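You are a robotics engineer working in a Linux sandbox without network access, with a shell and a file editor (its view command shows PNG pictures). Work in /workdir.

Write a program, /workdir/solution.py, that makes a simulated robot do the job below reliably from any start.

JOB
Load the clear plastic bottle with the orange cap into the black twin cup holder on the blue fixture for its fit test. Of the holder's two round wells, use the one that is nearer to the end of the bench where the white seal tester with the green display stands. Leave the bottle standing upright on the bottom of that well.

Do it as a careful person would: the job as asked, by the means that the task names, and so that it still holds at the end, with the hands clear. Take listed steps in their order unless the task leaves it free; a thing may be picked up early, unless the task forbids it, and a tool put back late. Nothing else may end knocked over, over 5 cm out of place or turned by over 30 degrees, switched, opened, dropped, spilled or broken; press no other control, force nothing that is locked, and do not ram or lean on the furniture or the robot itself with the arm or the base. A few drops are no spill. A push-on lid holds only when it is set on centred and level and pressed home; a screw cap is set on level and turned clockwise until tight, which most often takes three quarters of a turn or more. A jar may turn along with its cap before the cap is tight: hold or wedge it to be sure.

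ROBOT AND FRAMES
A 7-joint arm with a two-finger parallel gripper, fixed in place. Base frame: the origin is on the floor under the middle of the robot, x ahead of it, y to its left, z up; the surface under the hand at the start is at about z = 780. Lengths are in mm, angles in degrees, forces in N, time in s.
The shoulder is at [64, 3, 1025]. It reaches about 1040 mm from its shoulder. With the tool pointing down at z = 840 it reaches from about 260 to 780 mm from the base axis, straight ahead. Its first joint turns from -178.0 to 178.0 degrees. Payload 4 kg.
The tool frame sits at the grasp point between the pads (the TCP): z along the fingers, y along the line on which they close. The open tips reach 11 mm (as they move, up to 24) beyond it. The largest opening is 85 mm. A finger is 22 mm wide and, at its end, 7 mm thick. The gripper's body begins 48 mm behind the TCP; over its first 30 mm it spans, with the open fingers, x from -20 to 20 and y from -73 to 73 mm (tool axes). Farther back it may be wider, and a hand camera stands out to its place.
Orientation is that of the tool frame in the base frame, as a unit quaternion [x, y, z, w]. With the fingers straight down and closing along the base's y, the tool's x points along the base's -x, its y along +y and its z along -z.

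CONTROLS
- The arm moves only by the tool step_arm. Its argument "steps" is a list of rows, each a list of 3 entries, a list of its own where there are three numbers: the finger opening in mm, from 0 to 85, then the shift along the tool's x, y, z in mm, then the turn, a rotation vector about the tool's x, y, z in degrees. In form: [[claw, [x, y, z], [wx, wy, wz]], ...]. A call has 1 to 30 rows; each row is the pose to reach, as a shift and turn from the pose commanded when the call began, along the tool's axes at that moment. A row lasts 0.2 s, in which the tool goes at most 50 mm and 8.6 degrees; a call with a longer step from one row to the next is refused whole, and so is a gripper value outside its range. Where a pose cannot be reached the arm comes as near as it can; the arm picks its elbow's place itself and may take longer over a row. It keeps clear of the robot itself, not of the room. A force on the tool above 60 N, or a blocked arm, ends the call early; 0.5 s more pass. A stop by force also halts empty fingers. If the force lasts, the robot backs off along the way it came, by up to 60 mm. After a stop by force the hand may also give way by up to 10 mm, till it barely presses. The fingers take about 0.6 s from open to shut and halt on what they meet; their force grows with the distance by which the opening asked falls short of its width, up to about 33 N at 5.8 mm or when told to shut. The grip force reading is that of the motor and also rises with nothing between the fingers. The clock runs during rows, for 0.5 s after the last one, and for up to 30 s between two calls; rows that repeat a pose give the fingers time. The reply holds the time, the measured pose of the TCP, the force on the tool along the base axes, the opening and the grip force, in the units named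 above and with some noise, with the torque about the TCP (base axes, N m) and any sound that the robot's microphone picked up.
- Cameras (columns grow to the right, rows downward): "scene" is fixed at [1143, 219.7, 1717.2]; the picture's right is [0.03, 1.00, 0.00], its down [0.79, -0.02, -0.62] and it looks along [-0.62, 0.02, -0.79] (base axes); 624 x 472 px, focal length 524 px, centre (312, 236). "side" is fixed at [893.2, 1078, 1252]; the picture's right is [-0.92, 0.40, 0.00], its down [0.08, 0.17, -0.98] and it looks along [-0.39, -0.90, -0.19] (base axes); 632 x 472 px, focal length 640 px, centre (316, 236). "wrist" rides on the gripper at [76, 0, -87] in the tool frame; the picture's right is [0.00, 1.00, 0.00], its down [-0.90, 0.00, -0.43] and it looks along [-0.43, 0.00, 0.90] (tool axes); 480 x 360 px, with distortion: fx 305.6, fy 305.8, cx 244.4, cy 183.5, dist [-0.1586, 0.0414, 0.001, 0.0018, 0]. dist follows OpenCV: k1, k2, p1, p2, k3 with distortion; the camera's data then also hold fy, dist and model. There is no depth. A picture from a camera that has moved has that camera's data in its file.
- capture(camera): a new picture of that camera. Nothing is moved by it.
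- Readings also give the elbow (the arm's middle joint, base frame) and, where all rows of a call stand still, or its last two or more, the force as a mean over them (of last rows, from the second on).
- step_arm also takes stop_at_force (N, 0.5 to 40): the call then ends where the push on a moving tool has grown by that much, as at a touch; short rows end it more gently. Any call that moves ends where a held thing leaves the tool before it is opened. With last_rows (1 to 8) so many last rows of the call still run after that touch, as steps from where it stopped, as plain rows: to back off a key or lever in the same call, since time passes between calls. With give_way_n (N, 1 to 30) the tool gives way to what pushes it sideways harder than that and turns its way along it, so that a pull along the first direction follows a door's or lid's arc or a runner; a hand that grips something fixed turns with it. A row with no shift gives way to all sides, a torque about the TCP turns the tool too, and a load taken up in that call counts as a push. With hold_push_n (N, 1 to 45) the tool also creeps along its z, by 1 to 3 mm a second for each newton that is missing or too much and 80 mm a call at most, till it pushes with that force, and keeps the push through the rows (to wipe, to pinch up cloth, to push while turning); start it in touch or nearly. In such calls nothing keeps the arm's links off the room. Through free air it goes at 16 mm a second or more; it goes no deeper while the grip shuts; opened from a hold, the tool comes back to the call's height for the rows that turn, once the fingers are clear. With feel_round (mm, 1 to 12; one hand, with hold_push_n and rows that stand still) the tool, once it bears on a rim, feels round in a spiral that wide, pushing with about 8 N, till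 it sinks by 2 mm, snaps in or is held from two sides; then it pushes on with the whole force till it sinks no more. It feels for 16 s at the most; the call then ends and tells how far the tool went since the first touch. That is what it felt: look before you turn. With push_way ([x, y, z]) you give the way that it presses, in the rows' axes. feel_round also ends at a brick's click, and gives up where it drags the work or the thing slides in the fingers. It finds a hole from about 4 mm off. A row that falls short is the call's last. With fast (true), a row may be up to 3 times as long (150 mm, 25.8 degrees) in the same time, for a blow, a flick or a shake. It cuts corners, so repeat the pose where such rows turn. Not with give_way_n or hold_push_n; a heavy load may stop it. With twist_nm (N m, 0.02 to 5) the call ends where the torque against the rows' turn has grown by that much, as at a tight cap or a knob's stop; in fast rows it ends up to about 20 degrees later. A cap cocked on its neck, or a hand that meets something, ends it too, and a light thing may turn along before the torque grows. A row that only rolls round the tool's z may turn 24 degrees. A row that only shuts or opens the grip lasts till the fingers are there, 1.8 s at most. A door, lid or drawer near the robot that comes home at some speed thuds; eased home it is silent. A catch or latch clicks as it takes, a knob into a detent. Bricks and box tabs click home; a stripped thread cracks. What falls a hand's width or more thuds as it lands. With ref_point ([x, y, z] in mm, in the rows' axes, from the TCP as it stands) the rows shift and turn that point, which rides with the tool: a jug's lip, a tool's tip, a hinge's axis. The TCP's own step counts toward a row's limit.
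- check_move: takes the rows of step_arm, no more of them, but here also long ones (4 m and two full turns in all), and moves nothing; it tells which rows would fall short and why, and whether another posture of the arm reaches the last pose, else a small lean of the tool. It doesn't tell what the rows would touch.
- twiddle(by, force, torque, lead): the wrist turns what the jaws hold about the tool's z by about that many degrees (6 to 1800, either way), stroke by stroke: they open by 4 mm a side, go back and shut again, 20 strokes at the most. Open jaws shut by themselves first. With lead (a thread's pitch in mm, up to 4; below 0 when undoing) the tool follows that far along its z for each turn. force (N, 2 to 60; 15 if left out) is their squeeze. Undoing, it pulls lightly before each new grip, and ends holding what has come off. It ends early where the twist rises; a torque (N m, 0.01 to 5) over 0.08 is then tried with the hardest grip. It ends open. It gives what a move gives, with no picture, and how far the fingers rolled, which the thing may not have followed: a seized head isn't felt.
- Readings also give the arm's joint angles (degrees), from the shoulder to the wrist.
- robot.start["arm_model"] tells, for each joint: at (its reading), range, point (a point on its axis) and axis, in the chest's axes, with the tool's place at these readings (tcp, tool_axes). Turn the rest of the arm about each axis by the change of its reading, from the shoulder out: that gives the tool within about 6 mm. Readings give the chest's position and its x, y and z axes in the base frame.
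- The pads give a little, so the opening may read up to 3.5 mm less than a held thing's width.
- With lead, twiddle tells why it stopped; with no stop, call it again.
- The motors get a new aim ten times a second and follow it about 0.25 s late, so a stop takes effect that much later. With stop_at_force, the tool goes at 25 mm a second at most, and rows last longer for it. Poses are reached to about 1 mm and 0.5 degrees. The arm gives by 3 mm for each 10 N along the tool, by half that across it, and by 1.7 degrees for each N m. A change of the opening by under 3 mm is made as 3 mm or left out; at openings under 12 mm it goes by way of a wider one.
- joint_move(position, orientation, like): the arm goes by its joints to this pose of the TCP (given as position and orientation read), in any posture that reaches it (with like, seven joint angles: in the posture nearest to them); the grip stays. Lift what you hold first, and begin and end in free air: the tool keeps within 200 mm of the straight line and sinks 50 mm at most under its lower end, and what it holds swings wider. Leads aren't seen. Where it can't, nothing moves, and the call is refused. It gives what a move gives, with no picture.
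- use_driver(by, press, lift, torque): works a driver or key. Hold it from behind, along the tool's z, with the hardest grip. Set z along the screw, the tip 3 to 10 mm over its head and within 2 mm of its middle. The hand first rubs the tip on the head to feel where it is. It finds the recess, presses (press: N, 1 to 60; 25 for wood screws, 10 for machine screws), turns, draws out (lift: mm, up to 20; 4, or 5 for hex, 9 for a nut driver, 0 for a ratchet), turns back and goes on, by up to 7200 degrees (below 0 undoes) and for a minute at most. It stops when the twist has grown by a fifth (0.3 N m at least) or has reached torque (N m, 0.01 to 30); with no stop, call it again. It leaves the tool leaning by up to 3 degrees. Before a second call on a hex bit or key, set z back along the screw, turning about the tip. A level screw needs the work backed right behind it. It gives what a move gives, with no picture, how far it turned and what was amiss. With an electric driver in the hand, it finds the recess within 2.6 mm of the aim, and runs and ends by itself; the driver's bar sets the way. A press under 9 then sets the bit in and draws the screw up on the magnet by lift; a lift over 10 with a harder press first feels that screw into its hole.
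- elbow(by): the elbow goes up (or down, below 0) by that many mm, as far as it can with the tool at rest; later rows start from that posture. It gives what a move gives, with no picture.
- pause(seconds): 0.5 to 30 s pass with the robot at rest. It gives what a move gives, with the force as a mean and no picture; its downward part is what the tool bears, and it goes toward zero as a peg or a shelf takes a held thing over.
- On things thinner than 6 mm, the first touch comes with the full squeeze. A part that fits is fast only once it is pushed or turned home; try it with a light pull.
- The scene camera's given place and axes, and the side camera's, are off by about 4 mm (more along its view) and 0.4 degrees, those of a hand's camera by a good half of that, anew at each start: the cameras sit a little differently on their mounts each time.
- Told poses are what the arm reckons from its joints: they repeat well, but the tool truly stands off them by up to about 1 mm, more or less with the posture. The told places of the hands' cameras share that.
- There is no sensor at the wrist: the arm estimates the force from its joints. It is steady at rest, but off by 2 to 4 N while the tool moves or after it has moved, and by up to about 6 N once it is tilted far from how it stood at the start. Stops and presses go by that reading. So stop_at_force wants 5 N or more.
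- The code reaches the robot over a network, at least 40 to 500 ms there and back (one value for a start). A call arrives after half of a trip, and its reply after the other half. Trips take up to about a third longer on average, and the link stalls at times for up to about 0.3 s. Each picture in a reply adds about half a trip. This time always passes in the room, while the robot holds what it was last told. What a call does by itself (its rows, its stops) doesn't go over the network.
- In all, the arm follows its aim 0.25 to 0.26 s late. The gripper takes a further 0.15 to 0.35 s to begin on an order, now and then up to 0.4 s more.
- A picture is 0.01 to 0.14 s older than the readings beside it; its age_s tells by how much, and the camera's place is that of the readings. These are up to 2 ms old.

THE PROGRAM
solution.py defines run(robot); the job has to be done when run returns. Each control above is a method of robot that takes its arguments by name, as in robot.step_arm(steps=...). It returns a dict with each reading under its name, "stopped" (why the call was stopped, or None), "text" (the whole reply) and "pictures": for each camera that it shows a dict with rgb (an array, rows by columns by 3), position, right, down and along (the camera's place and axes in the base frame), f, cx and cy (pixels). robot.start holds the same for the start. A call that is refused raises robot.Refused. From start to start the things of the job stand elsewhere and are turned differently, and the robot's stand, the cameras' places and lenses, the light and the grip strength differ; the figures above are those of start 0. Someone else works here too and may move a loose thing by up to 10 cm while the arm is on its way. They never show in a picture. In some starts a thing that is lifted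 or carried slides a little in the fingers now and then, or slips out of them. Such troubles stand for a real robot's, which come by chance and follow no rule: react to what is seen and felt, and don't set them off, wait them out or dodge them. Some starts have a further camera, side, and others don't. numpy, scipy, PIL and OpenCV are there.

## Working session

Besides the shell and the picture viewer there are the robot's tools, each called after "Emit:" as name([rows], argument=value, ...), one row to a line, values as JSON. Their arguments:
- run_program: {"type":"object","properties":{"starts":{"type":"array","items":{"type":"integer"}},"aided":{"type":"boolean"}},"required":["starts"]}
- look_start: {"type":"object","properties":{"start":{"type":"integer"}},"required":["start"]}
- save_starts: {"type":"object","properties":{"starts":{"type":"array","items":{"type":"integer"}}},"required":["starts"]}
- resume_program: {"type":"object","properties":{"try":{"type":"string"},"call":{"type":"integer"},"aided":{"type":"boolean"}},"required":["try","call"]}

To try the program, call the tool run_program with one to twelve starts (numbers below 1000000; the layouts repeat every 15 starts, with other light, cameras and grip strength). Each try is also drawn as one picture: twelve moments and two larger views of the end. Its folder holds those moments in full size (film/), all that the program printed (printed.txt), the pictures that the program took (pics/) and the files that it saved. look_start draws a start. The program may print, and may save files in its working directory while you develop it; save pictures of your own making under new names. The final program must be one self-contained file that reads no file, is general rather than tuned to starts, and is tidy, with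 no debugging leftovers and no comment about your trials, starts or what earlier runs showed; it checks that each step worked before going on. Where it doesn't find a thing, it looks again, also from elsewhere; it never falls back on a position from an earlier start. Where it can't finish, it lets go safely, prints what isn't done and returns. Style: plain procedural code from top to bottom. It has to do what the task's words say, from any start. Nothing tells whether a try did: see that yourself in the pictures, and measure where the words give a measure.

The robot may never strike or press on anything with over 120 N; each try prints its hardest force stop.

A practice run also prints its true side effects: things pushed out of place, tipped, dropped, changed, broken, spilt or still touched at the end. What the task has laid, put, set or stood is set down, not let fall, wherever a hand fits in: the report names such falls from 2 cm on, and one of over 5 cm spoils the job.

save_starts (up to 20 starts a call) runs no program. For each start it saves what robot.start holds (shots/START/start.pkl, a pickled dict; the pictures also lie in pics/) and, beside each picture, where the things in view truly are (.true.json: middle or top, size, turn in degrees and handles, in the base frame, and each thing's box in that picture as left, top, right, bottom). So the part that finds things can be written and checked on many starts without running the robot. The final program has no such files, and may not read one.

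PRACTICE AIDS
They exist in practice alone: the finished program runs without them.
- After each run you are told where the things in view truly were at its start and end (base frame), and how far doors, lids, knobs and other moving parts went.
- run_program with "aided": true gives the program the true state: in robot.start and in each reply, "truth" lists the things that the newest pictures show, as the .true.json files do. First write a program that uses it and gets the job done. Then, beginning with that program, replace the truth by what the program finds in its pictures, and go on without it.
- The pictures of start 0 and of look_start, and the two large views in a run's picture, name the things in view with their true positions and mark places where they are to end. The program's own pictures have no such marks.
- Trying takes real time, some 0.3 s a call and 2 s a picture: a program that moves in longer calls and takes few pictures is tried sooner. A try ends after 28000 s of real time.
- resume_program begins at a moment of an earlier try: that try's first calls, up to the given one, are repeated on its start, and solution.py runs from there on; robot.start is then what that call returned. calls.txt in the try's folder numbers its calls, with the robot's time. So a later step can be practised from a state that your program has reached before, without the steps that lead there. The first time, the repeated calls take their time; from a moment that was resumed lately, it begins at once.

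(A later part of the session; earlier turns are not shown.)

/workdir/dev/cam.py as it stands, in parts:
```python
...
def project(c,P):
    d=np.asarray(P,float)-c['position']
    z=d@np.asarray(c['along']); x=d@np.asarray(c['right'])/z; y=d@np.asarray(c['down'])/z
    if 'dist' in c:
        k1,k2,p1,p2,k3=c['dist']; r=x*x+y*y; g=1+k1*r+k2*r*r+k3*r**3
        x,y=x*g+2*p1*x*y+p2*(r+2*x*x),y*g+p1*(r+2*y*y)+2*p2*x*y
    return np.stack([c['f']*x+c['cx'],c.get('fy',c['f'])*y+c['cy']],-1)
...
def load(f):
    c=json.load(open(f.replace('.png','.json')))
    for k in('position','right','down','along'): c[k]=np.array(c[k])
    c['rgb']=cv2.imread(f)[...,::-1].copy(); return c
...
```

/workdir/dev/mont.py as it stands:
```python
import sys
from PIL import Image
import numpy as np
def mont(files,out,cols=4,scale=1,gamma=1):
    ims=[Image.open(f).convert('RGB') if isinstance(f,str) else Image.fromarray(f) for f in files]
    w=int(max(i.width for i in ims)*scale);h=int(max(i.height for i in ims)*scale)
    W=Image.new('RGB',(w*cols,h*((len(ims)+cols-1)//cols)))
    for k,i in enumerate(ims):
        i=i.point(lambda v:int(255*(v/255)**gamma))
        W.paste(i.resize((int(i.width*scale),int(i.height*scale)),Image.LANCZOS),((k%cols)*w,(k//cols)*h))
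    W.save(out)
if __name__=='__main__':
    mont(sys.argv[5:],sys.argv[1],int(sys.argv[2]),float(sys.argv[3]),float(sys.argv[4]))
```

Emit:
run_program(starts=[0,1,2,4,5,6,7,8,9,10,11,12], aided=true)

```text
start 0: the program ran to its end; ended at 103 s after 45 calls; force stops 0; side effects: none; picture: runs/005_start0/film.png
truly, at the start (base frame, mm): plastic bottle middle [456.0, 544.0, 875.0], turned -162.0 degrees; front cup well top [820.0, 112.0, 936.0], turned -129.0 degrees; clamp lever middle [624.0, 55.0, 954.0], turned to 0.0 degrees (shut 0.0, open 75.0); front hold-down finger middle [696.0, 30.0, 1019.0], turned to 0.0 degrees (shut 0.0, open 80.0); black star knob middle [669.0, 73.0, 960.0], turned to 0.0 degrees (shut 0.0, open 270.0); brass thumb screw middle [636.0, 47.0, 921.0], turned to 0.0 degrees (shut 0.0, open 360.0); front probe tip middle [725.0, 96.0, 1004.0], slid to 3.2 (shut 0.0, open 4.0)
truly, at the end (base frame, mm): plastic bottle middle [818.0, 113.0, 1032.0], turned 140.0 degrees; front cup well top [820.0, 112.0, 936.0], turned -129.0 degrees; bottle cap middle [818.0, 113.0, 1121.0], turned 140.0 degrees; front hold-down finger middle [696.0, 30.0, 1019.0], turned to 0.0 degrees (shut 0.0, open 80.0); front probe tip middle [725.0, 96.0, 1004.0], slid to 3.4 (shut 0.0, open 4.0); twin cup holder middle [815.0, 57.0, 969.0], turned -129.0 degrees; left probe tip middle [814.0, 179.0, 1008.0], slid to 2.9 (shut 0.0, open 4.0); rear hold-down finger middle [900.0, 12.0, 1020.0], turned to -0.0 degrees (shut 0.0, open 80.0); black star knob middle [669.0, 73.0, 960.0], turned to 0.0 degrees (shut 0.0, open 270.0); clamp lever middle [624.0, 55.0, 954.0], turned to 0.0 degrees (shut 0.0, open 75.0);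 rear steel lock screw middle [905.0, -44.0, 964.0], turned to 0.0 degrees (shut 0.0, open 180.0)
truly, parts that move: clamp lever turns from 0 (shut) to 75 (open) degrees: 0 at the start, 0 to 0 on the way, 0 at the end; front hold-down finger turns from 0 (shut) to 80 (open) degrees: 0 at the start, 0 to 0 on the way, 0 at the end; black star knob turns from 0 (shut) to 270 (open) degrees: 0 at the start, 0 to 0 on the way, 0 at the end; brass thumb screw turns from 0 (shut) to 360 (open) degrees: 0 at the start, 0 to 0 on the way, 0 at the end; front probe tip slides from 0 (shut) to 4 (open) mm: 3.2 at the start, 3.2 to 3.4 on the way, 3.4 at the end; left probe tip slides from 0 (shut) to 4 (open) mm: 3 at the start, 2.9 to 3 on the way, 2.9 at the end; rear hold-down finger turns from 0 (shut) to 80 (open) degrees: -0 at the start, -0 to -0 on the way, -0 at the end; rear steel lock screw turns from 0 (shut) to 180 (open) degrees: 0 at the start, 0 to 0 on the way, 0 at the end

start 1: the program ran to its end; ended at 91 s after 45 calls; force stops 0; side effects: none; picture: runs/005_start1/film.png
truly, at the start (base frame, mm): plastic bottle middle [372.0, 236.0, 875.0], turned -8.0 degrees; front cup well top [820.0, 62.0, 936.0], turned -129.0 degrees; clamp lever middle [624.0, 5.0, 954.0], turned to 0.0 degrees (shut 0.0, open 75.0); front hold-down finger middle [696.0, -20.0, 1019.0], turned to 0.0 degrees (shut 0.0, open 80.0); brass thumb screw middle [636.0, -3.0, 921.0], turned to 0.0 degrees (shut 0.0, open 360.0); black star knob middle [669.0, 23.0, 960.0], turned to 0.0 degrees (shut 0.0, open 270.0); bottle cap middle [372.0, 236.0, 965.0], turned -8.0 degrees
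truly, at the end (base frame, mm): plastic bottle middle [818.0, 62.0, 1032.0], turned -83.0 degrees; front cup well top [820.0, 62.0, 936.0], turned -129.0 degrees; bottle cap middle [818.0, 62.0, 1121.0], turned -83.0 degrees; front hold-down finger middle [696.0, -20.0, 1019.0], turned to 0.0 degrees (shut 0.0, open 80.0); front probe tip middle [725.0, 46.0, 1004.0], slid to 3.4 (shut 0.0, open 4.0); twin cup holder middle [815.0, 7.0, 969.0], turned -129.0 degrees; left probe tip middle [814.0, 129.0, 1008.0], slid to 2.9 (shut 0.0, open 4.0); rear hold-down finger middle [900.0, -38.0, 1020.0], turned to -0.0 degrees (shut 0.0, open 80.0); black star knob middle [669.0, 23.0, 960.0], turned to 0.0 degrees (shut 0.0, open 270.0); clamp lever middle [624.0, 5.0, 954.0], turned to 0.0 degrees (shut 0.0, open 75.0); rear steel lock screw middle [905.0, -94.0, 964.0], turned to 0.0 degrees (shut 0.0, open 180.0)
truly, parts that move: clamp lever turns from 0 (shut) to 75 (open) degrees: 0 at the start, 0 to 0 on the way, 0 at the end; front hold-down finger turns from 0 (shut) to 80 (open) degrees: 0 at the start, 0 to 0 on the way, 0 at the end; brass thumb screw turns from 0 (shut) to 360 (open) degrees: 0 at the start, 0 to 0 on the way, 0 at the end; black star knob turns from 0 (shut) to 270 (open) degrees: 0 at the start, 0 to 0 on the way, 0 at the end; front probe tip slides from 0 (shut) to 4 (open) mm: 3.2 at the start, 3.2 to 3.4 on the way, 3.4 at the end; left probe tip slides from 0 (shut) to 4 (open) mm: 3 at the start, 2.9 to 3 on the way, 2.9 at the end; rear hold-down finger turns from 0 (shut) to 80 (open) degrees: -0 at the start, -0 to -0 on the way, -0 at the end; rear steel lock screw turns from 0 (shut) to 180 (open) degrees: 0 at the start, 0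 to 0 on the way, 0 at the end

start 2: the program ran to its end; ended at 86 s after 45 calls; force stops 0; side effects: none; picture: runs/005_start2/film.png
truly, at the start (base frame, mm): plastic bottle middle [329.0, 333.0, 875.0], turned 24.0 degrees; front cup well top [820.0, 112.0, 936.0], turned -129.0 degrees; clamp lever middle [624.0, 55.0, 954.0], turned to 0.0 degrees (shut 0.0, open 75.0); front hold-down finger middle [696.0, 30.0, 1019.0], turned to 0.0 degrees (shut 0.0, open 80.0); brass thumb screw middle [636.0, 47.0, 921.0], turned to 0.0 degrees (shut 0.0, open 360.0); black star knob middle [669.0, 73.0, 960.0], turned to 0.0 degrees (shut 0.0, open 270.0)
truly, at the end (base frame, mm): plastic bottle middle [822.0, 113.0, 1032.0], turned -50.0 degrees; front cup well top [820.0, 112.0, 936.0], turned -129.0 degrees; bottle cap middle [821.0, 113.0, 1121.0], turned -50.0 degrees; front hold-down finger middle [696.0, 30.0, 1019.0], turned to 0.0 degrees (shut 0.0, open 80.0); front probe tip middle [725.0, 96.0, 1004.0], slid to 3.4 (shut 0.0, open 4.0); twin cup holder middle [815.0, 57.0, 969.0], turned -129.0 degrees; left probe tip middle [814.0, 179.0, 1008.0], slid to 2.9 (shut 0.0, open 4.0); rear hold-down finger middle [900.0, 12.0, 1020.0], turned to -0.0 degrees (shut 0.0, open 80.0); black star knob middle [669.0, 73.0, 960.0], turned to 0.0 degrees (shut 0.0, open 270.0); clamp lever middle [624.0, 55.0, 954.0], turned to 0.0 degrees (shut 0.0, open 75.0); brass thumb screw middle [636.0, 47.0, 921.0], turned to 0.0 degrees (shut 0.0, open 360.0); rear steel lock screw middle [905.0, -44.0, 964.0], turned to 0.0 degrees (shut 0.0, open 180.0)
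truly, parts that move: clamp lever turns from 0 (shut) to 75 (open) degrees: 0 at the start, 0 to 0 on the way, 0 at the end; front hold-down finger turns from 0 (shut) to 80 (open) degrees: 0 at the start, 0 to 0 on the way, 0 at the end; brass thumb screw turns from 0 (shut) to 360 (open) degrees: 0 at the start, 0 to 0 on the way, 0 at the end; black star knob turns from 0 (shut) to 270 (open) degrees: 0 at the start, 0 to 0 on the way, 0 at the end; front probe tip slides from 0 (shut) to 4 (open) mm: 3.2 at the start, 3.2 to 3.4 on the way, 3.4 at the end; left probe tip slides from 0 (shut) to 4 (open) mm: 3 at the start, 2.9 to 3 on the way, 2.9 at the end; rear hold-down finger turns from 0 (shut) to 80 (open) degrees: -0 at the start, -0 to -0 on the way, -0 at the end; rear steel lock screw turns from 0 (shut) to 180 (open) degrees: 0 at the start, 0 to 0 on the way, 0 at the end

start 4: the program ran to its end; ended at 94 s after 45 calls; force stops 0; side effects: none; picture: runs/005_start4/film.png
truly, at the start (base frame, mm): plastic bottle middle [395.0, 123.0, 875.0], turned -26.0 degrees; bottle cap middle [395.0, 123.0, 965.0], turned -26.0 degrees
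truly, at the end (base frame, mm): plastic bottle middle [819.0, 61.0, 1032.0], turned -94.0 degrees; front cup well top [820.0, 62.0, 936.0], turned -129.0 degrees; bottle cap middle [819.0, 61.0, 1121.0], turned -94.0 degrees; front hold-down finger middle [696.0, -20.0, 1019.0], turned to 0.0 degrees (shut 0.0, open 80.0); front probe tip middle [725.0, 46.0, 1004.0], slid to 3.4 (shut 0.0, open 4.0); twin cup holder middle [815.0, 7.0, 969.0], turned -129.0 degrees; left probe tip middle [814.0, 129.0, 1008.0], slid to 2.9 (shut 0.0, open 4.0); rear hold-down finger middle [900.0, -38.0, 1020.0], turned to -0.0 degrees (shut 0.0, open 80.0); black star knob middle [669.0, 23.0, 960.0], turned to 0.0 degrees (shut 0.0, open 270.0); clamp lever middle [624.0, 5.0, 954.0], turned to 0.0 degrees (shut 0.0, open 75.0); rear steel lock screw middle [905.0, -94.0, 964.0], turned to 0.0 degrees (shut 0.0, open 180.0)
truly, parts that move: front hold-down finger turns from 0 (shut) to 80 (open) degrees: 0 at the start, 0 to 0 on the way, 0 at the end; front probe tip slides from 0 (shut) to 4 (open) mm: 3.2 at the start, 3.2 to 3.4 on the way, 3.4 at the end; clamp lever turns from 0 (shut) to 75 (open) degrees: 0 at the start, 0 to 0 on the way, 0 at the end; black star knob turns from 0 (shut) to 270 (open) degrees: 0 at the start, 0 to 0 on the way, 0 at the end; left probe tip slides from 0 (shut) to 4 (open) mm: 3 at the start, 2.9 to 3 on the way, 2.9 at the end; rear hold-down finger turns from 0 (shut) to 80 (open) degrees: -0 at the start, -0 to -0 on the way, -0 at the end; rear steel lock screw turns from 0 (shut) to 180 (open) degrees: 0 at the start, 0 to 0 on the way, 0 at the end; brass thumb screw turns from 0 (shut) to 360 (open) degrees: 0 at the start, 0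 to 0 on the way, 0 at the end

start 5: the program ran to its end; ended at 88 s after 45 calls; force stops 0; side effects: none; picture: runs/005_start5/film.png
truly, at the start (base frame, mm): plastic bottle middle [329.0, 198.0, 875.0], turned -162.0 degrees; clamp lever middle [624.0, 5.0, 954.0], turned to 0.0 degrees (shut 0.0, open 75.0); front hold-down finger middle [696.0, -20.0, 1019.0], turned to 0.0 degrees (shut 0.0, open 80.0); black star knob middle [669.0, 23.0, 960.0], turned to 0.0 degrees (shut 0.0, open 270.0); hex key middle [602.0, -210.0, 782.0], turned -70.0 degrees; spanner middle [505.0, -420.0, 784.0], turned -96.0 degrees
truly, at the end (base frame, mm): plastic bottle middle [821.0, 63.0, 1032.0], turned 115.0 degrees; front cup well top [820.0, 62.0, 936.0], turned -129.0 degrees; bottle cap middle [820.0, 63.0, 1121.0], turned 115.0 degrees; front hold-down finger middle [696.0, -20.0, 1019.0], turned to 0.0 degrees (shut 0.0, open 80.0); front probe tip middle [725.0, 46.0, 1004.0], slid to 3.4 (shut 0.0, open 4.0); left probe tip middle [814.0, 129.0, 1008.0], slid to 2.9 (shut 0.0, open 4.0); twin cup holder middle [815.0, 7.0, 969.0], turned -129.0 degrees; rear hold-down finger middle [900.0, -38.0, 1020.0], turned to -0.0 degrees (shut 0.0, open 80.0); black star knob middle [669.0, 23.0, 960.0], turned to 0.0 degrees (shut 0.0, open 270.0); clamp lever middle [624.0, 5.0, 954.0], turned to 0.0 degrees (shut 0.0, open 75.0); rear steel lock screw middle [905.0, -94.0, 964.0], turned to 0.0 degrees (shut 0.0, open 180.0)
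truly, parts that move: clamp lever turns from 0 (shut) to 75 (open) degrees: 0 at the start, 0 to 0 on the way, 0 at the end; front hold-down finger turns from 0 (shut) to 80 (open) degrees: 0 at the start, 0 to 0 on the way, 0 at the end; black star knob turns from 0 (shut) to 270 (open) degrees: 0 at the start, 0 to 0 on the way, 0 at the end; front probe tip slides from 0 (shut) to 4 (open) mm: 3.2 at the start, 3.2 to 3.4 on the way, 3.4 at the end; left probe tip slides from 0 (shut) to 4 (open) mm: 3 at the start, 2.9 to 3 on the way, 2.9 at the end; rear hold-down finger turns from 0 (shut) to 80 (open) degrees: -0 at the start, -0 to -0 on the way, -0 at the end; brass thumb screw turns from 0 (shut) to 360 (open) degrees: 0 at the start, 0 to 0 on the way, 0 at the end; rear steel lock screw turns from 0 (shut) to 180 (open) degrees: 0 at the start, 0 to 0 on the way, 0 at the end

start 6: the program ran to its end; ended at 85 s after 45 calls; force stops 0; side effects: none; picture: runs/005_start6/film.png
truly, at the start (base frame, mm): plastic bottle middle [372.0, 142.0, 875.0], turned 129.0 degrees; front cup well top [820.0, 62.0, 936.0], turned -129.0 degrees; bottle cap middle [372.0, 142.0, 965.0], turned 129.0 degrees; clamp lever middle [624.0, 5.0, 954.0], turned to 0.0 degrees (shut 0.0, open 75.0); front hold-down finger middle [696.0, -20.0, 1019.0], turned to 0.0 degrees (shut 0.0, open 80.0); brass thumb screw middle [636.0, -3.0, 921.0], turned to 0.0 degrees (shut 0.0, open 360.0); black star knob middle [669.0, 23.0, 960.0], turned to 0.0 degrees (shut 0.0, open 270.0); front probe tip middle [725.0, 46.0, 1004.0], slid to 3.2 (shut 0.0, open 4.0); hex key middle [385.0, -210.0, 782.0], turned -70.0 degrees
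truly, at the end (base frame, mm): plastic bottle middle [821.0, 61.0, 1032.0], turned 58.0 degrees; front cup well top [820.0, 62.0, 936.0], turned -129.0 degrees; bottle cap middle [821.0, 61.0, 1121.0], turned 58.0 degrees; front hold-down finger middle [696.0, -20.0, 1019.0], turned to 0.0 degrees (shut 0.0, open 80.0); front probe tip middle [725.0, 46.0, 1004.0], slid to 3.4 (shut 0.0, open 4.0); twin cup holder middle [815.0, 7.0, 969.0], turned -129.0 degrees; left probe tip middle [814.0, 129.0, 1008.0], slid to 2.9 (shut 0.0, open 4.0); rear hold-down finger middle [900.0, -38.0, 1020.0], turned to -0.0 degrees (shut 0.0, open 80.0); black star knob middle [669.0, 23.0, 960.0], turned to 0.0 degrees (shut 0.0, open 270.0); clamp lever middle [624.0, 5.0, 954.0], turned to 0.0 degrees (shut 0.0, open 75.0); rear steel lock screw middle [905.0, -94.0, 964.0], turned to 0.0 degrees (shut 0.0, open 180.0)
truly, parts that move: clamp lever turns from 0 (shut) to 75 (open) degrees: 0 at the start, 0 to 0 on the way, 0 at the end; front hold-down finger turns from 0 (shut) to 80 (open) degrees: 0 at the start, 0 to 0 on the way, 0 at the end; brass thumb screw turns from 0 (shut) to 360 (open) degrees: 0 at the start, 0 to 0 on the way, 0 at the end; black star knob turns from 0 (shut) to 270 (open) degrees: 0 at the start, 0 to 0 on the way, 0 at the end; front probe tip slides from 0 (shut) to 4 (open) mm: 3.2 at the start, 3.2 to 3.4 on the way, 3.4 at the end; left probe tip slides from 0 (shut) to 4 (open) mm: 3 at the start, 2.9 to 3 on the way, 2.9 at the end; rear hold-down finger turns from 0 (shut) to 80 (open) degrees: -0 at the start, -0 to -0 on the way, -0 at the end; rear steel lock screw turns from 0 (shut) to 180 (open) degrees: 0 at the start, 0 to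 0 on the way, 0 at the end

start 7: the program ran to its end; ended at 91 s after 45 calls; force stops 0; side effects: none; picture: runs/005_start7/film.png
truly, at the start (base frame, mm): plastic bottle middle [360.0, 232.0, 875.0], turned -172.0 degrees; front cup well top [820.0, 62.0, 936.0], turned -129.0 degrees; bottle cap middle [360.0, 232.0, 965.0], turned -172.0 degrees
truly, at the end (base frame, mm): plastic bottle middle [818.0, 62.0, 1032.0], turned 114.0 degrees; front cup well top [820.0, 62.0, 936.0], turned -129.0 degrees; bottle cap middle [818.0, 61.0, 1121.0], turned 114.0 degrees; front hold-down finger middle [696.0, -20.0, 1019.0], turned to 0.0 degrees (shut 0.0, open 80.0); front probe tip middle [725.0, 46.0, 1004.0], slid to 3.4 (shut 0.0, open 4.0); left probe tip middle [814.0, 129.0, 1008.0], slid to 2.9 (shut 0.0, open 4.0); twin cup holder middle [815.0, 7.0, 969.0], turned -129.0 degrees; rear hold-down finger middle [900.0, -38.0, 1020.0], turned to -0.0 degrees (shut 0.0, open 80.0); black star knob middle [669.0, 23.0, 960.0], turned to 0.0 degrees (shut 0.0, open 270.0); clamp lever middle [624.0, 5.0, 954.0], turned to 0.0 degrees (shut 0.0, open 75.0); rear steel lock screw middle [905.0, -94.0, 964.0], turned to 0.0 degrees (shut 0.0, open 180.0)
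truly, parts that move: front hold-down finger turns from 0 (shut) to 80 (open) degrees: 0 at the start, 0 to 0 on the way, 0 at the end; front probe tip slides from 0 (shut) to 4 (open) mm: 3.2 at the start, 3.2 to 3.4 on the way, 3.4 at the end; clamp lever turns from 0 (shut) to 75 (open) degrees: 0 at the start, 0 to 0 on the way, 0 at the end; black star knob turns from 0 (shut) to 270 (open) degrees: 0 at the start, 0 to 0 on the way, 0 at the end; left probe tip slides from 0 (shut) to 4 (open) mm: 3 at the start, 2.9 to 3 on the way, 2.9 at the end; rear hold-down finger turns from 0 (shut) to 80 (open) degrees: -0 at the start, -0 to -0 on the way, -0 at the end; brass thumb screw turns from 0 (shut) to 360 (open) degrees: 0 at the start, 0 to 0 on the way, 0 at the end; rear steel lock screw turns from 0 (shut) to 180 (open) degrees: 0 at the start, 0 to 0 on the way, 0 at the end

start 8: the program ran to its end; ended at 88 s after 45 calls; force stops 0; side effects: none; picture: runs/005_start8/film.png
truly, at the start (base frame, mm): plastic bottle middle [294.0, 350.0, 875.0], turned 77.0 degrees; front cup well top [820.0, 62.0, 936.0], turned -129.0 degrees; clamp lever middle [624.0, 5.0, 954.0], turned to 0.0 degrees (shut 0.0, open 75.0); front hold-down finger middle [696.0, -20.0, 1019.0], turned to 0.0 degrees (shut 0.0, open 80.0); brass thumb screw middle [636.0, -3.0, 921.0], turned to 0.0 degrees (shut 0.0, open 360.0); black star knob middle [669.0, 23.0, 960.0], turned to 0.0 degrees (shut 0.0, open 270.0); front probe tip middle [725.0, 46.0, 1004.0], slid to 3.2 (shut 0.0, open 4.0); bottle cap middle [294.0, 350.0, 965.0], turned 77.0 degrees
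truly, at the end (base frame, mm): plastic bottle middle [820.0, 62.0, 1032.0], turned -6.0 degrees; front cup well top [820.0, 62.0, 936.0], turned -129.0 degrees; bottle cap middle [820.0, 62.0, 1121.0], turned -6.0 degrees; front hold-down finger middle [696.0, -20.0, 1019.0], turned to 0.0 degrees (shut 0.0, open 80.0); front probe tip middle [725.0, 46.0, 1004.0], slid to 3.4 (shut 0.0, open 4.0); twin cup holder middle [815.0, 7.0, 969.0], turned -129.0 degrees; left probe tip middle [814.0, 129.0, 1008.0], slid to 2.9 (shut 0.0, open 4.0); rear hold-down finger middle [900.0, -38.0, 1020.0], turned to -0.0 degrees (shut 0.0, open 80.0); black star knob middle [669.0, 23.0, 960.0], turned to 0.0 degrees (shut 0.0, open 270.0); clamp lever middle [624.0, 5.0, 954.0], turned to 0.0 degrees (shut 0.0, open 75.0); rear steel lock screw middle [905.0, -94.0, 964.0], turned to 0.0 degrees (shut 0.0, open 180.0)
truly, parts that move: clamp lever turns from 0 (shut) to 75 (open) degrees: 0 at the start, 0 to 0 on the way, 0 at the end; front hold-down finger turns from 0 (shut) to 80 (open) degrees: 0 at the start, 0 to 0 on the way, 0 at the end; brass thumb screw turns from 0 (shut) to 360 (open) degrees: 0 at the start, 0 to 0 on the way, 0 at the end; black star knob turns from 0 (shut) to 270 (open) degrees: 0 at the start, 0 to 0 on the way, 0 at the end; front probe tip slides from 0 (shut) to 4 (open) mm: 3.2 at the start, 3.2 to 3.4 on the way, 3.4 at the end; left probe tip slides from 0 (shut) to 4 (open) mm: 3 at the start, 2.9 to 3 on the way, 2.9 at the end; rear hold-down finger turns from 0 (shut) to 80 (open) degrees: -0 at the start, -0 to -0 on the way, -0 at the end; rear steel lock screw turns from 0 (shut) to 180 (open) degrees: 0 at the start, 0 to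 0 on the way, 0 at the end

start 9: the program ran to its end; ended at 103 s after 45 calls; force stops 0; side effects: none; picture: runs/005_start9/film.png
truly, at the start (base frame, mm): plastic bottle middle [421.0, 157.0, 875.0], turned -74.0 degrees; front cup well top [820.0, 12.0, 936.0], turned -129.0 degrees; clamp lever middle [624.0, -45.0, 954.0], turned to 0.0 degrees (shut 0.0, open 75.0); bottle cap middle [421.0, 157.0, 965.0], turned -74.0 degrees; front hold-down finger middle [696.0, -70.0, 1019.0], turned to 0.0 degrees (shut 0.0, open 80.0); brass thumb screw middle [636.0, -53.0, 921.0], turned to 0.0 degrees (shut 0.0, open 360.0); black star knob middle [669.0, -27.0, 960.0], turned to 0.0 degrees (shut 0.0, open 270.0)
truly, at the end (base frame, mm): plastic bottle middle [821.0, 12.0, 1032.0], turned -139.0 degrees; front cup well top [820.0, 12.0, 936.0], turned -129.0 degrees; bottle cap middle [820.0, 12.0, 1121.0], turned -139.0 degrees; front hold-down finger middle [696.0, -70.0, 1019.0], turned to 0.0 degrees (shut 0.0, open 80.0); front probe tip middle [725.0, -4.0, 1004.0], slid to 3.4 (shut 0.0, open 4.0); left probe tip middle [814.0, 79.0, 1008.0], slid to 2.9 (shut 0.0, open 4.0); twin cup holder middle [815.0, -43.0, 969.0], turned -129.0 degrees; rear hold-down finger middle [900.0, -88.0, 1020.0], turned to -0.0 degrees (shut 0.0, open 80.0); black star knob middle [669.0, -27.0, 960.0], turned to 0.0 degrees (shut 0.0, open 270.0); clamp lever middle [624.0, -45.0, 954.0], turned to 0.0 degrees (shut 0.0, open 75.0); rear steel lock screw middle [905.0, -144.0, 964.0], turned to 0.0 degrees (shut 0.0, open 180.0)
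truly, parts that move: clamp lever turns from 0 (shut) to 75 (open) degrees: 0 at the start, 0 to 0 on the way, 0 at the end; front hold-down finger turns from 0 (shut) to 80 (open) degrees: 0 at the start, 0 to 0 on the way, 0 at the end; brass thumb screw turns from 0 (shut) to 360 (open) degrees: 0 at the start, 0 to 0 on the way, 0 at the end; black star knob turns from 0 (shut) to 270 (open) degrees: 0 at the start, 0 to 0 on the way, 0 at the end; front probe tip slides from 0 (shut) to 4 (open) mm: 3.2 at the start, 3.2 to 3.4 on the way, 3.4 at the end; left probe tip slides from 0 (shut) to 4 (open) mm: 3 at the start, 2.9 to 3 on the way, 2.9 at the end; rear hold-down finger turns from 0 (shut) to 80 (open) degrees: -0 at the start, -0 to -0 on the way, -0 at the end; rear steel lock screw turns from 0 (shut) to 180 (open) degrees: 0 at the start, 0 to 0 on the way, 0 at the end

start 10: the program ran to its end; ended at 86 s after 45 calls; force stops 0; side effects: none; picture: runs/005_start10/film.png
truly, at the start (base frame, mm): plastic bottle middle [370.0, 228.0, 875.0], turned -180.0 degrees; front cup well top [820.0, 62.0, 936.0], turned -129.0 degrees; bottle cap middle [370.0, 228.0, 965.0], turned -180.0 degrees
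truly, at the end (base frame, mm): plastic bottle middle [818.0, 63.0, 1032.0], turned 107.0 degrees; front cup well top [820.0, 62.0, 936.0], turned -129.0 degrees; bottle cap middle [818.0, 63.0, 1121.0], turned 107.0 degrees; front hold-down finger middle [696.0, -20.0, 1019.0], turned to 0.0 degrees (shut 0.0, open 80.0); front probe tip middle [725.0, 46.0, 1004.0], slid to 3.4 (shut 0.0, open 4.0); twin cup holder middle [815.0, 7.0, 969.0], turned -129.0 degrees; left probe tip middle [814.0, 129.0, 1008.0], slid to 2.9 (shut 0.0, open 4.0); rear hold-down finger middle [900.0, -38.0, 1020.0], turned to -0.0 degrees (shut 0.0, open 80.0); black star knob middle [669.0, 23.0, 960.0], turned to 0.0 degrees (shut 0.0, open 270.0); clamp lever middle [624.0, 5.0, 954.0], turned to 0.0 degrees (shut 0.0, open 75.0); rear steel lock screw middle [905.0, -94.0, 964.0], turned to 0.0 degrees (shut 0.0, open 180.0)
truly, parts that move: front hold-down finger turns from 0 (shut) to 80 (open) degrees: 0 at the start, 0 to 0 on the way, 0 at the end; front probe tip slides from 0 (shut) to 4 (open) mm: 3.2 at the start, 3.2 to 3.4 on the way, 3.4 at the end; clamp lever turns from 0 (shut) to 75 (open) degrees: 0 at the start, 0 to 0 on the way, 0 at the end; black star knob turns from 0 (shut) to 270 (open) degrees: 0 at the start, 0 to 0 on the way, 0 at the end; left probe tip slides from 0 (shut) to 4 (open) mm: 3 at the start, 2.9 to 3 on the way, 2.9 at the end; rear hold-down finger turns from 0 (shut) to 80 (open) degrees: -0 at the start, -0 to -0 on the way, -0 at the end; brass thumb screw turns from 0 (shut) to 360 (open) degrees: 0 at the start, 0 to 0 on the way, 0 at the end; rear steel lock screw turns from 0 (shut) to 180 (open) degrees: 0 at the start, 0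 to 0 on the way, 0 at the end

start 11: the program ran to its end; ended at 88 s after 45 calls; force stops 0; side effects: none; picture: runs/005_start11/film.png
truly, at the start (base frame, mm): plastic bottle middle [363.0, 424.0, 875.0], turned -124.0 degrees; front cup well top [820.0, 62.0, 936.0], turned -129.0 degrees; clamp lever middle [624.0, 5.0, 954.0], turned to 0.0 degrees (shut 0.0, open 75.0); black star knob middle [669.0, 23.0, 960.0], turned to 0.0 degrees (shut 0.0, open 270.0); bottle cap middle [363.0, 424.0, 965.0], turned -124.0 degrees; brass thumb screw middle [636.0, -3.0, 921.0], turned to 0.0 degrees (shut 0.0, open 360.0); front hold-down finger middle [696.0, -20.0, 1019.0], turned to 0.0 degrees (shut 0.0, open 80.0); front probe tip middle [725.0, 46.0, 1004.0], slid to 3.2 (shut 0.0, open 4.0)
truly, at the end (base frame, mm): plastic bottle middle [819.0, 63.0, 1032.0], turned 173.0 degrees; front cup well top [820.0, 62.0, 936.0], turned -129.0 degrees; bottle cap middle [819.0, 62.0, 1121.0], turned 173.0 degrees; front hold-down finger middle [696.0, -20.0, 1019.0], turned to 0.0 degrees (shut 0.0, open 80.0); front probe tip middle [725.0, 46.0, 1004.0], slid to 3.4 (shut 0.0, open 4.0); twin cup holder middle [815.0, 7.0, 969.0], turned -129.0 degrees; left probe tip middle [814.0, 129.0, 1008.0], slid to 2.9 (shut 0.0, open 4.0); rear hold-down finger middle [900.0, -38.0, 1020.0], turned to -0.0 degrees (shut 0.0, open 80.0); black star knob middle [669.0, 23.0, 960.0], turned to 0.0 degrees (shut 0.0, open 270.0); clamp lever middle [624.0, 5.0, 954.0], turned to 0.0 degrees (shut 0.0, open 75.0); rear steel lock screw middle [905.0, -94.0, 964.0], turned to 0.0 degrees (shut 0.0, open 180.0)
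truly, parts that move: clamp lever turns from 0 (shut) to 75 (open) degrees: 0 at the start, 0 to 0 on the way, 0 at the end; black star knob turns from 0 (shut) to 270 (open) degrees: 0 at the start, 0 to 0 on the way, 0 at the end; brass thumb screw turns from 0 (shut) to 360 (open) degrees: 0 at the start, 0 to 0 on the way, 0 at the end; front hold-down finger turns from 0 (shut) to 80 (open) degrees: 0 at the start, 0 to 0 on the way, 0 at the end; front probe tip slides from 0 (shut) to 4 (open) mm: 3.2 at the start, 3.2 to 3.4 on the way, 3.4 at the end; left probe tip slides from 0 (shut) to 4 (open) mm: 3 at the start, 2.9 to 3 on the way, 2.9 at the end; rear hold-down finger turns from 0 (shut) to 80 (open) degrees: -0 at the start, -0 to -0 on the way, -0 at the end; rear steel lock screw turns from 0 (shut) to 180 (open) degrees: 0 at the start, 0 to 0 on the way, 0 at the end

start 12: the program ran to its end; ended at 89 s after 45 calls; force stops 0; side effects: none; picture: runs/005_start12/film.png
truly, at the start (base frame, mm): plastic bottle middle [250.0, 224.0, 875.0], turned -131.0 degrees; front cup well top [820.0, 112.0, 936.0], turned -129.0 degrees; bottle cap middle [250.0, 224.0, 965.0], turned -131.0 degrees; clamp lever middle [624.0, 55.0, 954.0], turned to 0.0 degrees (shut 0.0, open 75.0); front hold-down finger middle [696.0, 30.0, 1019.0], turned to 0.0 degrees (shut 0.0, open 80.0); black star knob middle [669.0, 73.0, 960.0], turned to 0.0 degrees (shut 0.0, open 270.0); brass thumb screw middle [636.0, 47.0, 921.0], turned to 0.0 degrees (shut 0.0, open 360.0); front probe tip middle [725.0, 96.0, 1004.0], slid to 3.2 (shut 0.0, open 4.0)
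truly, at the end (base frame, mm): plastic bottle middle [821.0, 113.0, 1032.0], turned 135.0 degrees; front cup well top [820.0, 112.0, 936.0], turned -129.0 degrees; bottle cap middle [821.0, 113.0, 1121.0], turned 135.0 degrees; front hold-down finger middle [696.0, 30.0, 1019.0], turned to 0.0 degrees (shut 0.0, open 80.0); front probe tip middle [725.0, 96.0, 1004.0], slid to 3.4 (shut 0.0, open 4.0); twin cup holder middle [815.0, 57.0, 969.0], turned -129.0 degrees; left probe tip middle [814.0, 179.0, 1008.0], slid to 2.9 (shut 0.0, open 4.0); rear hold-down finger middle [900.0, 12.0, 1020.0], turned to -0.0 degrees (shut 0.0, open 80.0); black star knob middle [669.0, 73.0, 960.0], turned to 0.0 degrees (shut 0.0, open 270.0); clamp lever middle [624.0, 55.0, 954.0], turned to 0.0 degrees (shut 0.0, open 75.0); rear steel lock screw middle [905.0, -44.0, 964.0], turned to 0.0 degrees (shut 0.0, open 180.0)
truly, parts that move: clamp lever turns from 0 (shut) to 75 (open) degrees: 0 at the start, 0 to 0 on the way, 0 at the end; front hold-down finger turns from 0 (shut) to 80 (open) degrees: 0 at the start, 0 to 0 on the way, 0 at the end; black star knob turns from 0 (shut) to 270 (open) degrees: 0 at the start, 0 to 0 on the way, 0 at the end; brass thumb screw turns from 0 (shut) to 360 (open) degrees: 0 at the start, 0 to 0 on the way, 0 at the end; front probe tip slides from 0 (shut) to 4 (open) mm: 3.2 at the start, 3.2 to 3.4 on the way, 3.4 at the end; left probe tip slides from 0 (shut) to 4 (open) mm: 3 at the start, 2.9 to 3 on the way, 2.9 at the end; rear hold-down finger turns from 0 (shut) to 80 (open) degrees: -0 at the start, -0 to -0 on the way, -0 at the end; rear steel lock screw turns from 0 (shut) to 180 (open) degrees: 0 at the start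, 0 to 0 on the way, 0 at the end
```

```bash
cd /workdir; python3 - <<'E'
import pickle,glob,numpy as np
from scipy.spatial.transform import Rotation as Rot
for i in [0,1,2,4,5,6,7,8,9,10,11,12]:
    L=pickle.load(open(f'runs/005_start{i}/log.pkl','rb'));o=[];r0=None
    for n,r in L:
        if 'position' in r:r0=r
        if n in('shut_wrist','lift_wrist','up_wrist','over_wrist','rim_wrist'):
            b=[t for t in r['truth'] if t['name']=='plastic bottle'][0]
            o.append(f"{np.round(np.array(b['centre'])-r0['position']).astype(int).tolist()}t{b['tilt']}")
    D=dict(L)
    print(i,' '.join(o).replace(', ',','),D['shut']['grip_width'],D['shut']['grasp_force'],np.round(D['at']['joint angles'][3:]).astype(int),np.round(D['down']['joint angles'][2:]).astype(int),D['down']['position'][2])
print(D['check'])
E
```

```text
0 [0,0,-89]t0 [0,0,-90]t0 [-1,1,-90]t1 [0,1,-89]t0 [0,1,-89]t0 41.2 33.2 [ 102 -101   37  134] [ 18  78 -74  33  79] 1121.4
1 [0,0,-88]t0 [-1,-1,-89]t0 [0,0,-89]t0 [1,-1,-88]t0 [0,-1,-88]t0 40.8 24.8 [124 -64  66 150] [  1  79 -64  27  76] 1120.3
2 [-1,0,-89]t0 [0,0,-89]t0 [0,1,-89]t0 [1,0,-89]t0 [1,0,-89]t0 40.9 30.3 [127 -75  60 149] [  4  78 -66  28  76] 1120.5
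4 [0,1,-90]t0 [0,1,-90]t0 [0,0,-90]t0 [0,-1,-90]t0 [0,0,-91]t1 41.2 40.8 [120 -54  74 150] [ -5  79 -58  25  72] 1122.8
5 [-1,0,-89]t0 [0,1,-91]t0 [0,0,-91]t0 [0,1,-91]t0 [0,0,-91]t0 41.0 39.4 [123 -52  73 152] [  2  79 -65  28  76] 1122.7
6 [0,0,-89]t0 [0,1,-90]t1 [0,1,-90]t0 [0,0,-90]t0 [1,-1,-91]t0 41.1 23.5 [122 -53  73 151] [ -4  79 -59  25  73] 1121.8
7 [0,0,-90]t0 [0,0,-90]t1 [-1,0,-91]t0 [-2,0,-90]t0 [-1,0,-91]t0 41.2 31.6 [125 -63  67 150] [  0  79 -63  27  75] 1122.1
8 [1,0,-90]t0 [0,0,-90]t0 [-1,0,-90]t0 [1,-1,-89]t0 [0,-1,-89]t1 40.8 30.0 [128 -75  60 150] [  7  80 -69  29  79] 1120.7
9 [0,0,-90]t0 [0,0,-89]t0 [1,0,-90]t0 [1,-2,-89]t0 [1,0,-90]t0 40.9 26.8 [123 -64  67 149] [ -4  79 -61  25  74] 1120.9
10 [0,0,-90]t0 [0,0,-90]t1 [-1,0,-90]t0 [-1,0,-90]t1 [0,-1,-90]t0 40.8 26.7 [125 -63  67 150] [  0  79 -63  26  75] 1121.2
11 [0,0,-90]t0 [-1,-1,-90]t0 [-1,-2,-91]t1 [0,0,-90]t0 [-2,0,-91]t1 40.8 36.4 [ 129 -109   46  153] [  9  79 -70  30  78] 1122.5
12 [0,0,-89]t0 [-1,0,-90]t0 [0,1,-89]t0 [0,0,-90]t0 [1,1,-89]t0 40.7 34.7 [128 -49  74 156] [  4  78 -65  28  76] 1121.2
{'stopped': None, 'text': 'would fall short: row 2 (row 2: joint 4 at its end (1 is at the shoulder); short by 11.0 mm and 0.0 degrees; no clear posture reaches the last pose from here)', 'would fall short': 'row 2 (row 2: joint 4 at its end (1 is at the shoulder); short by 11.0 mm and 0.0 degrees; no clear posture reaches the last pose from here)', 'truth': [{'name': 'plastic bottle', 'centre': [250.0, 225.0, 905.0], 'size': [73.0, 73.0, 191.0], 'yaw': -131.0, 'tilt': 0, 'foot_top_z': [810.0, 1001.0]}, {'name': 'front cup well', 'top': [820.0, 112.0, 936.0], 'size': [78.0, 78.0], 'yaw': -129.0}, {'name': 'bottle cap', 'centre': [251.0, 225.0, 995.0], 'size': [42.0, 42.0, 18.0], 'yaw': -131.0, 'tilt':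 0, 'foot_top_z': [986.0, 1004.0]}, {'name': 'clamp lever', 'centre': [624.0, 55.0, 954.0], 'handles': [[623.0, 66.0, 934.0]], 'moves': 'turns', 'axis': [-0.97, 0.26, 0.0], 'pivot': [638.0, 40.0, 973.0], 'now': 0.0, 'shut_open': [0.0, 75.0]}, {'name': 'black star knob', 'centre': [669.0, 73.0, 960.0], 'handles': [[670.0, 75.0, 960.0]], 'moves': 'turns', 'axis': [0.26, 0.97, 0.0], 'pivot': [667.0, 65.0, 960.0], 'now': 0.0, 'shut_open': [0.0, 270.0]}], 'pictures': {}}
```

```bash
cd /workdir; cat > /tmp/t.py <<'E'
import sys,glob;sys.path.insert(0,'/workdir/dev')
from cam import *
from mont import mont
out=[]
for i in [0,1,2,4,5,6,7,8,9,10,11,12]:
    D=dict(pickle.load(open(f'runs/005_start{i}/log.pkl','rb')))
    T={t['name']:t for t in D['at_wrist']['truth']};B=np.array(T['bottle cap']['centre']);W=np.array([t for t in D['near2_wrist']['truth'] if 'well' in t['name']][0]['top'])
    s=[]
    for n,P in(('b_scene',B),('pre_wrist',B),('off_wrist',W+[0,0,185])):
        c=D[n]['pictures'][n.split('_')[1]];u=project(c,P+[0,0,9]).round().astype(int)
        v=c['rgb'][u[1]-2:u[1]+3,u[0]-2:u[0]+3].mean((0,1));s.append(v.round().astype(int).tolist())
    c=D['left_wrist']['pictures']['wrist'];u=project(c,W+[-85,1200,-107]).round().astype(int)
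    a=c['rgb'][u[1]-35:u[1]+45,u[0]-30:u[0]+70]
    c=D['left2_wrist']['pictures']['wrist'];u=project(c,W+[-85,1200,-107]).round().astype(int)
    b=c['rgb'][u[1]-35:u[1]+45,u[0]-30:u[0]+70]
    out+=[a.copy(),b.copy()]
    print(i,s)
mont(out,'/tmp/a.png',6,2.6)
E
python3 /tmp/t.py
```

```text
0 [[219, 115, 36], [224, 121, 48], [165, 75, 12]]
1 [[164, 89, 35], [186, 100, 47], [135, 65, 11]]
2 [[182, 98, 48], [193, 102, 46], [149, 71, 13]]
4 [[177, 90, 6], [238, 136, 64], [204, 108, 25]]
5 [[174, 82, 6], [182, 95, 42], [141, 67, 10]]
6 [[204, 105, 39], [205, 104, 44], [162, 75, 13]]
7 [[221, 102, 13], [195, 98, 37], [156, 73, 12]]
8 [[201, 93, 7], [171, 87, 35], [130, 60, 8]]
9 [[207, 97, 4], [207, 104, 38], [165, 76, 12]]
10 [[210, 107, 40], [216, 116, 49], [147, 70, 11]]
11 [[180, 85, 23], [208, 111, 45], [148, 72, 14]]
12 [[215, 103, 13], [250, 136, 68], [186, 87, 17]]
```

View /tmp/a.png

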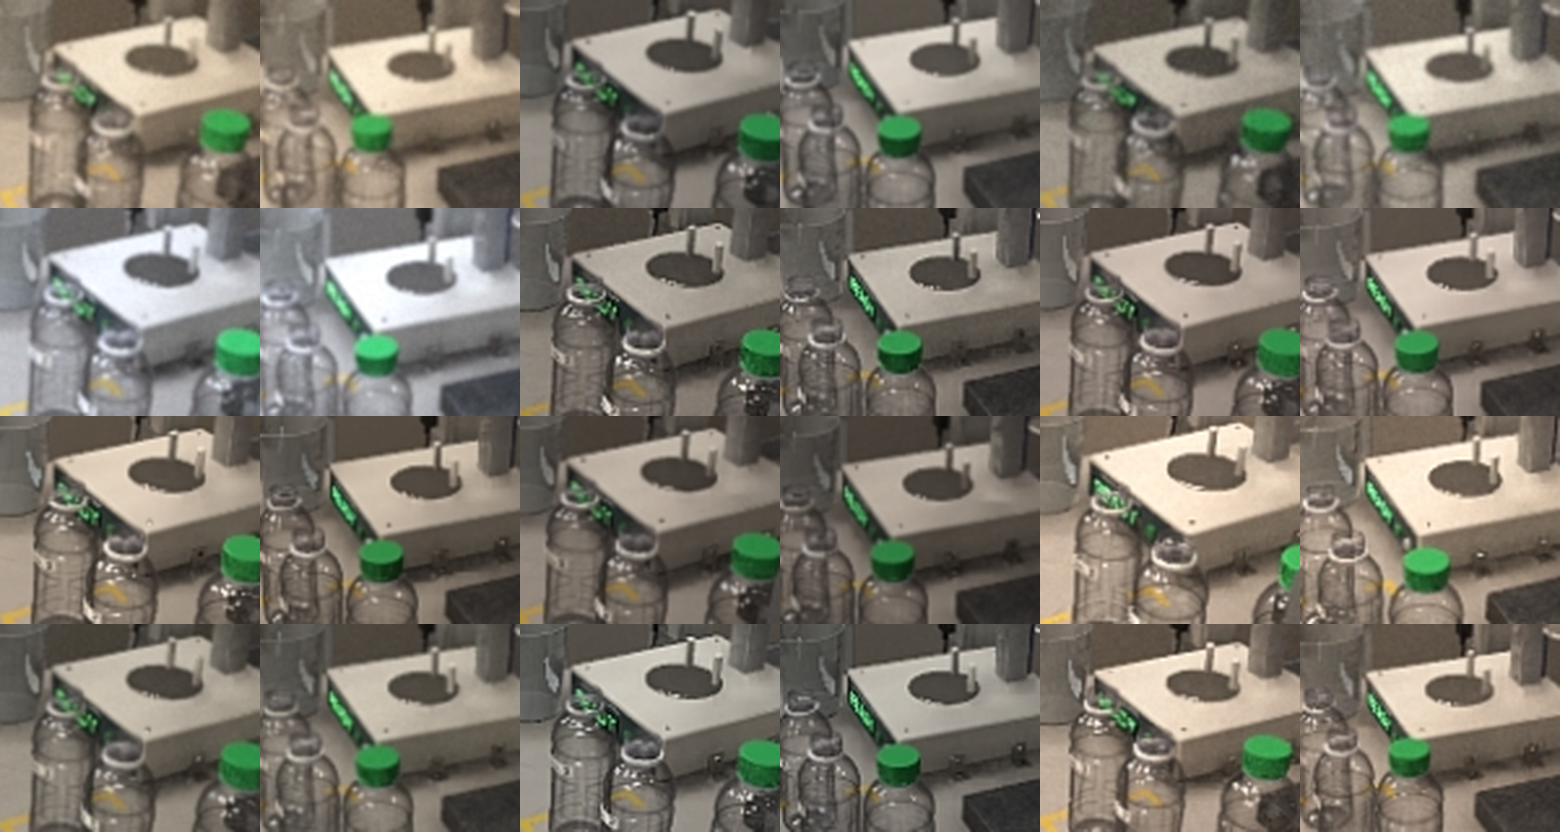

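Emit:
save_starts(starts=[15,16,17,18,19,20,21,22,23,24,25,26,27,28,29,30,31,32,33,34])

```text
shots/15: start.pkl, pics/000_scene.true.json, pics/000_wrist.true.json, pics/000_side.true.json
shots/16: start.pkl, pics/000_scene.true.json, pics/000_wrist.true.json, pics/000_side.true.json
shots/17: start.pkl, pics/000_scene.true.json, pics/000_wrist.true.json, pics/000_side.true.json
shots/18: start.pkl, pics/000_scene.true.json, pics/000_wrist.true.json, pics/000_side.true.json
shots/19: start.pkl, pics/000_scene.true.json, pics/000_wrist.true.json, pics/000_side.true.json
shots/20: start.pkl, pics/000_scene.true.json, pics/000_wrist.true.json, pics/000_side.true.json
shots/21: start.pkl, pics/000_scene.true.json, pics/000_wrist.true.json, pics/000_side.true.json
shots/22: start.pkl, pics/000_scene.true.json, pics/000_wrist.true.json, pics/000_side.true.json
shots/23: start.pkl, pics/000_scene.true.json, pics/000_wrist.true.json, pics/000_side.true.json
shots/24: start.pkl, pics/000_scene.true.json, pics/000_wrist.true.json, pics/000_side.true.json
shots/25: start.pkl, pics/000_scene.true.json, pics/000_wrist.true.json, pics/000_side.true.json
shots/26: start.pkl, pics/000_scene.true.json, pics/000_wrist.true.json, pics/000_side.true.json
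shots/27: start.pkl, pics/000_scene.true.json, pics/000_wrist.true.json, pics/000_side.true.json
shots/28: start.pkl, pics/000_scene.true.json, pics/000_wrist.true.json, pics/000_side.true.json
shots/29: start.pkl, pics/000_scene.true.json, pics/000_wrist.true.json, pics/000_side.true.json
shots/30: start.pkl, pics/000_scene.true.json, pics/000_wrist.true.json, pics/000_side.true.json
shots/31: start.pkl, pics/000_scene.true.json, pics/000_wrist.true.json, pics/000_side.true.json
shots/32: start.pkl, pics/000_scene.true.json, pics/000_wrist.true.json, pics/000_side.true.json
shots/33: start.pkl, pics/000_scene.true.json, pics/000_wrist.true.json, pics/000_side.true.json
shots/34: start.pkl, pics/000_scene.true.json, pics/000_wrist.true.json, pics/000_side.true.json
```

```bash
cd /workdir; ls . dev runs | tr '\n' ' '; cat > /tmp/t.py <<'E'
import sys,glob;sys.path.insert(0,'/workdir/dev')
from cam import *
for i in [0,1,4,5,8,10]:
    D=dict(pickle.load(open(f'runs/005_start{i}/log.pkl','rb')))
    for n in('left2_wrist','right_wrist'):
        c=D[n]['pictures']['wrist'];a=cv2.GaussianBlur(c['rgb'].astype(np.float32),(0,0),.8)
        g=a[...,1]-np.maximum(a[...,0],a[...,2])
        lab,k=ndi.label(cv2.morphologyEx(((g>18)&(g>.18*a[...,1])).astype(np.uint8),cv2.MORPH_CLOSE,np.ones((3,3))))
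        o=[]
        for j in range(1,k+1):
            v,u=np.nonzero(lab==j)
            if len(u)<6: continue
            e=np.sqrt(np.linalg.eigvalsh(np.cov(u,v)))
            o.append((int(u.mean()),int(v.mean()),len(u),round(float(e[1]/max(e[0],.3)),1),a[v,u].mean(0).round().astype(int).tolist()))
        print(i,n,o)
E
python3 /tmp/t.py
```

```text
.: dev pics runs shots solution.py start0  dev: aided1.py cam.py explore1.py kin.py logmont.py mont.py showlog.py  runs: 002_start0 003_start0 003_start12 003_start3 004_start3 005_start0 005_start1 005_start10 005_start11 005_start12 005_start2 005_start4 005_start5 005_start6 005_start7 005_start8 005_start9 0 left2_wrist [(236, 181, 290, 2.6, [79, 140, 82])]
0 right_wrist [(264, 274, 763, 1.3, [52, 78, 47])]
1 left2_wrist [(243, 185, 353, 2.9, [57, 113, 68])]
1 right_wrist [(270, 256, 622, 1.3, [35, 58, 38])]
4 left2_wrist [(233, 176, 61, 5.1, [104, 168, 129]), (247, 195, 218, 1.1, [67, 160, 103])]
4 right_wrist [(268, 261, 486, 1.5, [43, 74, 54])]
5 left2_wrist [(232, 173, 84, 3.4, [67, 116, 80]), (246, 193, 263, 1.1, [47, 104, 60])]
5 right_wrist [(271, 259, 709, 1.3, [38, 61, 39])]
8 left2_wrist [(230, 173, 82, 3.0, [61, 105, 69]), (244, 193, 232, 1.0, [41, 93, 51])]
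8 right_wrist [(269, 255, 600, 1.3, [33, 54, 34])]
10 left2_wrist [(232, 174, 103, 3.4, [71, 119, 76]), (245, 193, 257, 1.0, [51, 111, 63])]
10 right_wrist [(270, 256, 706, 1.2, [40, 64, 41])]
```

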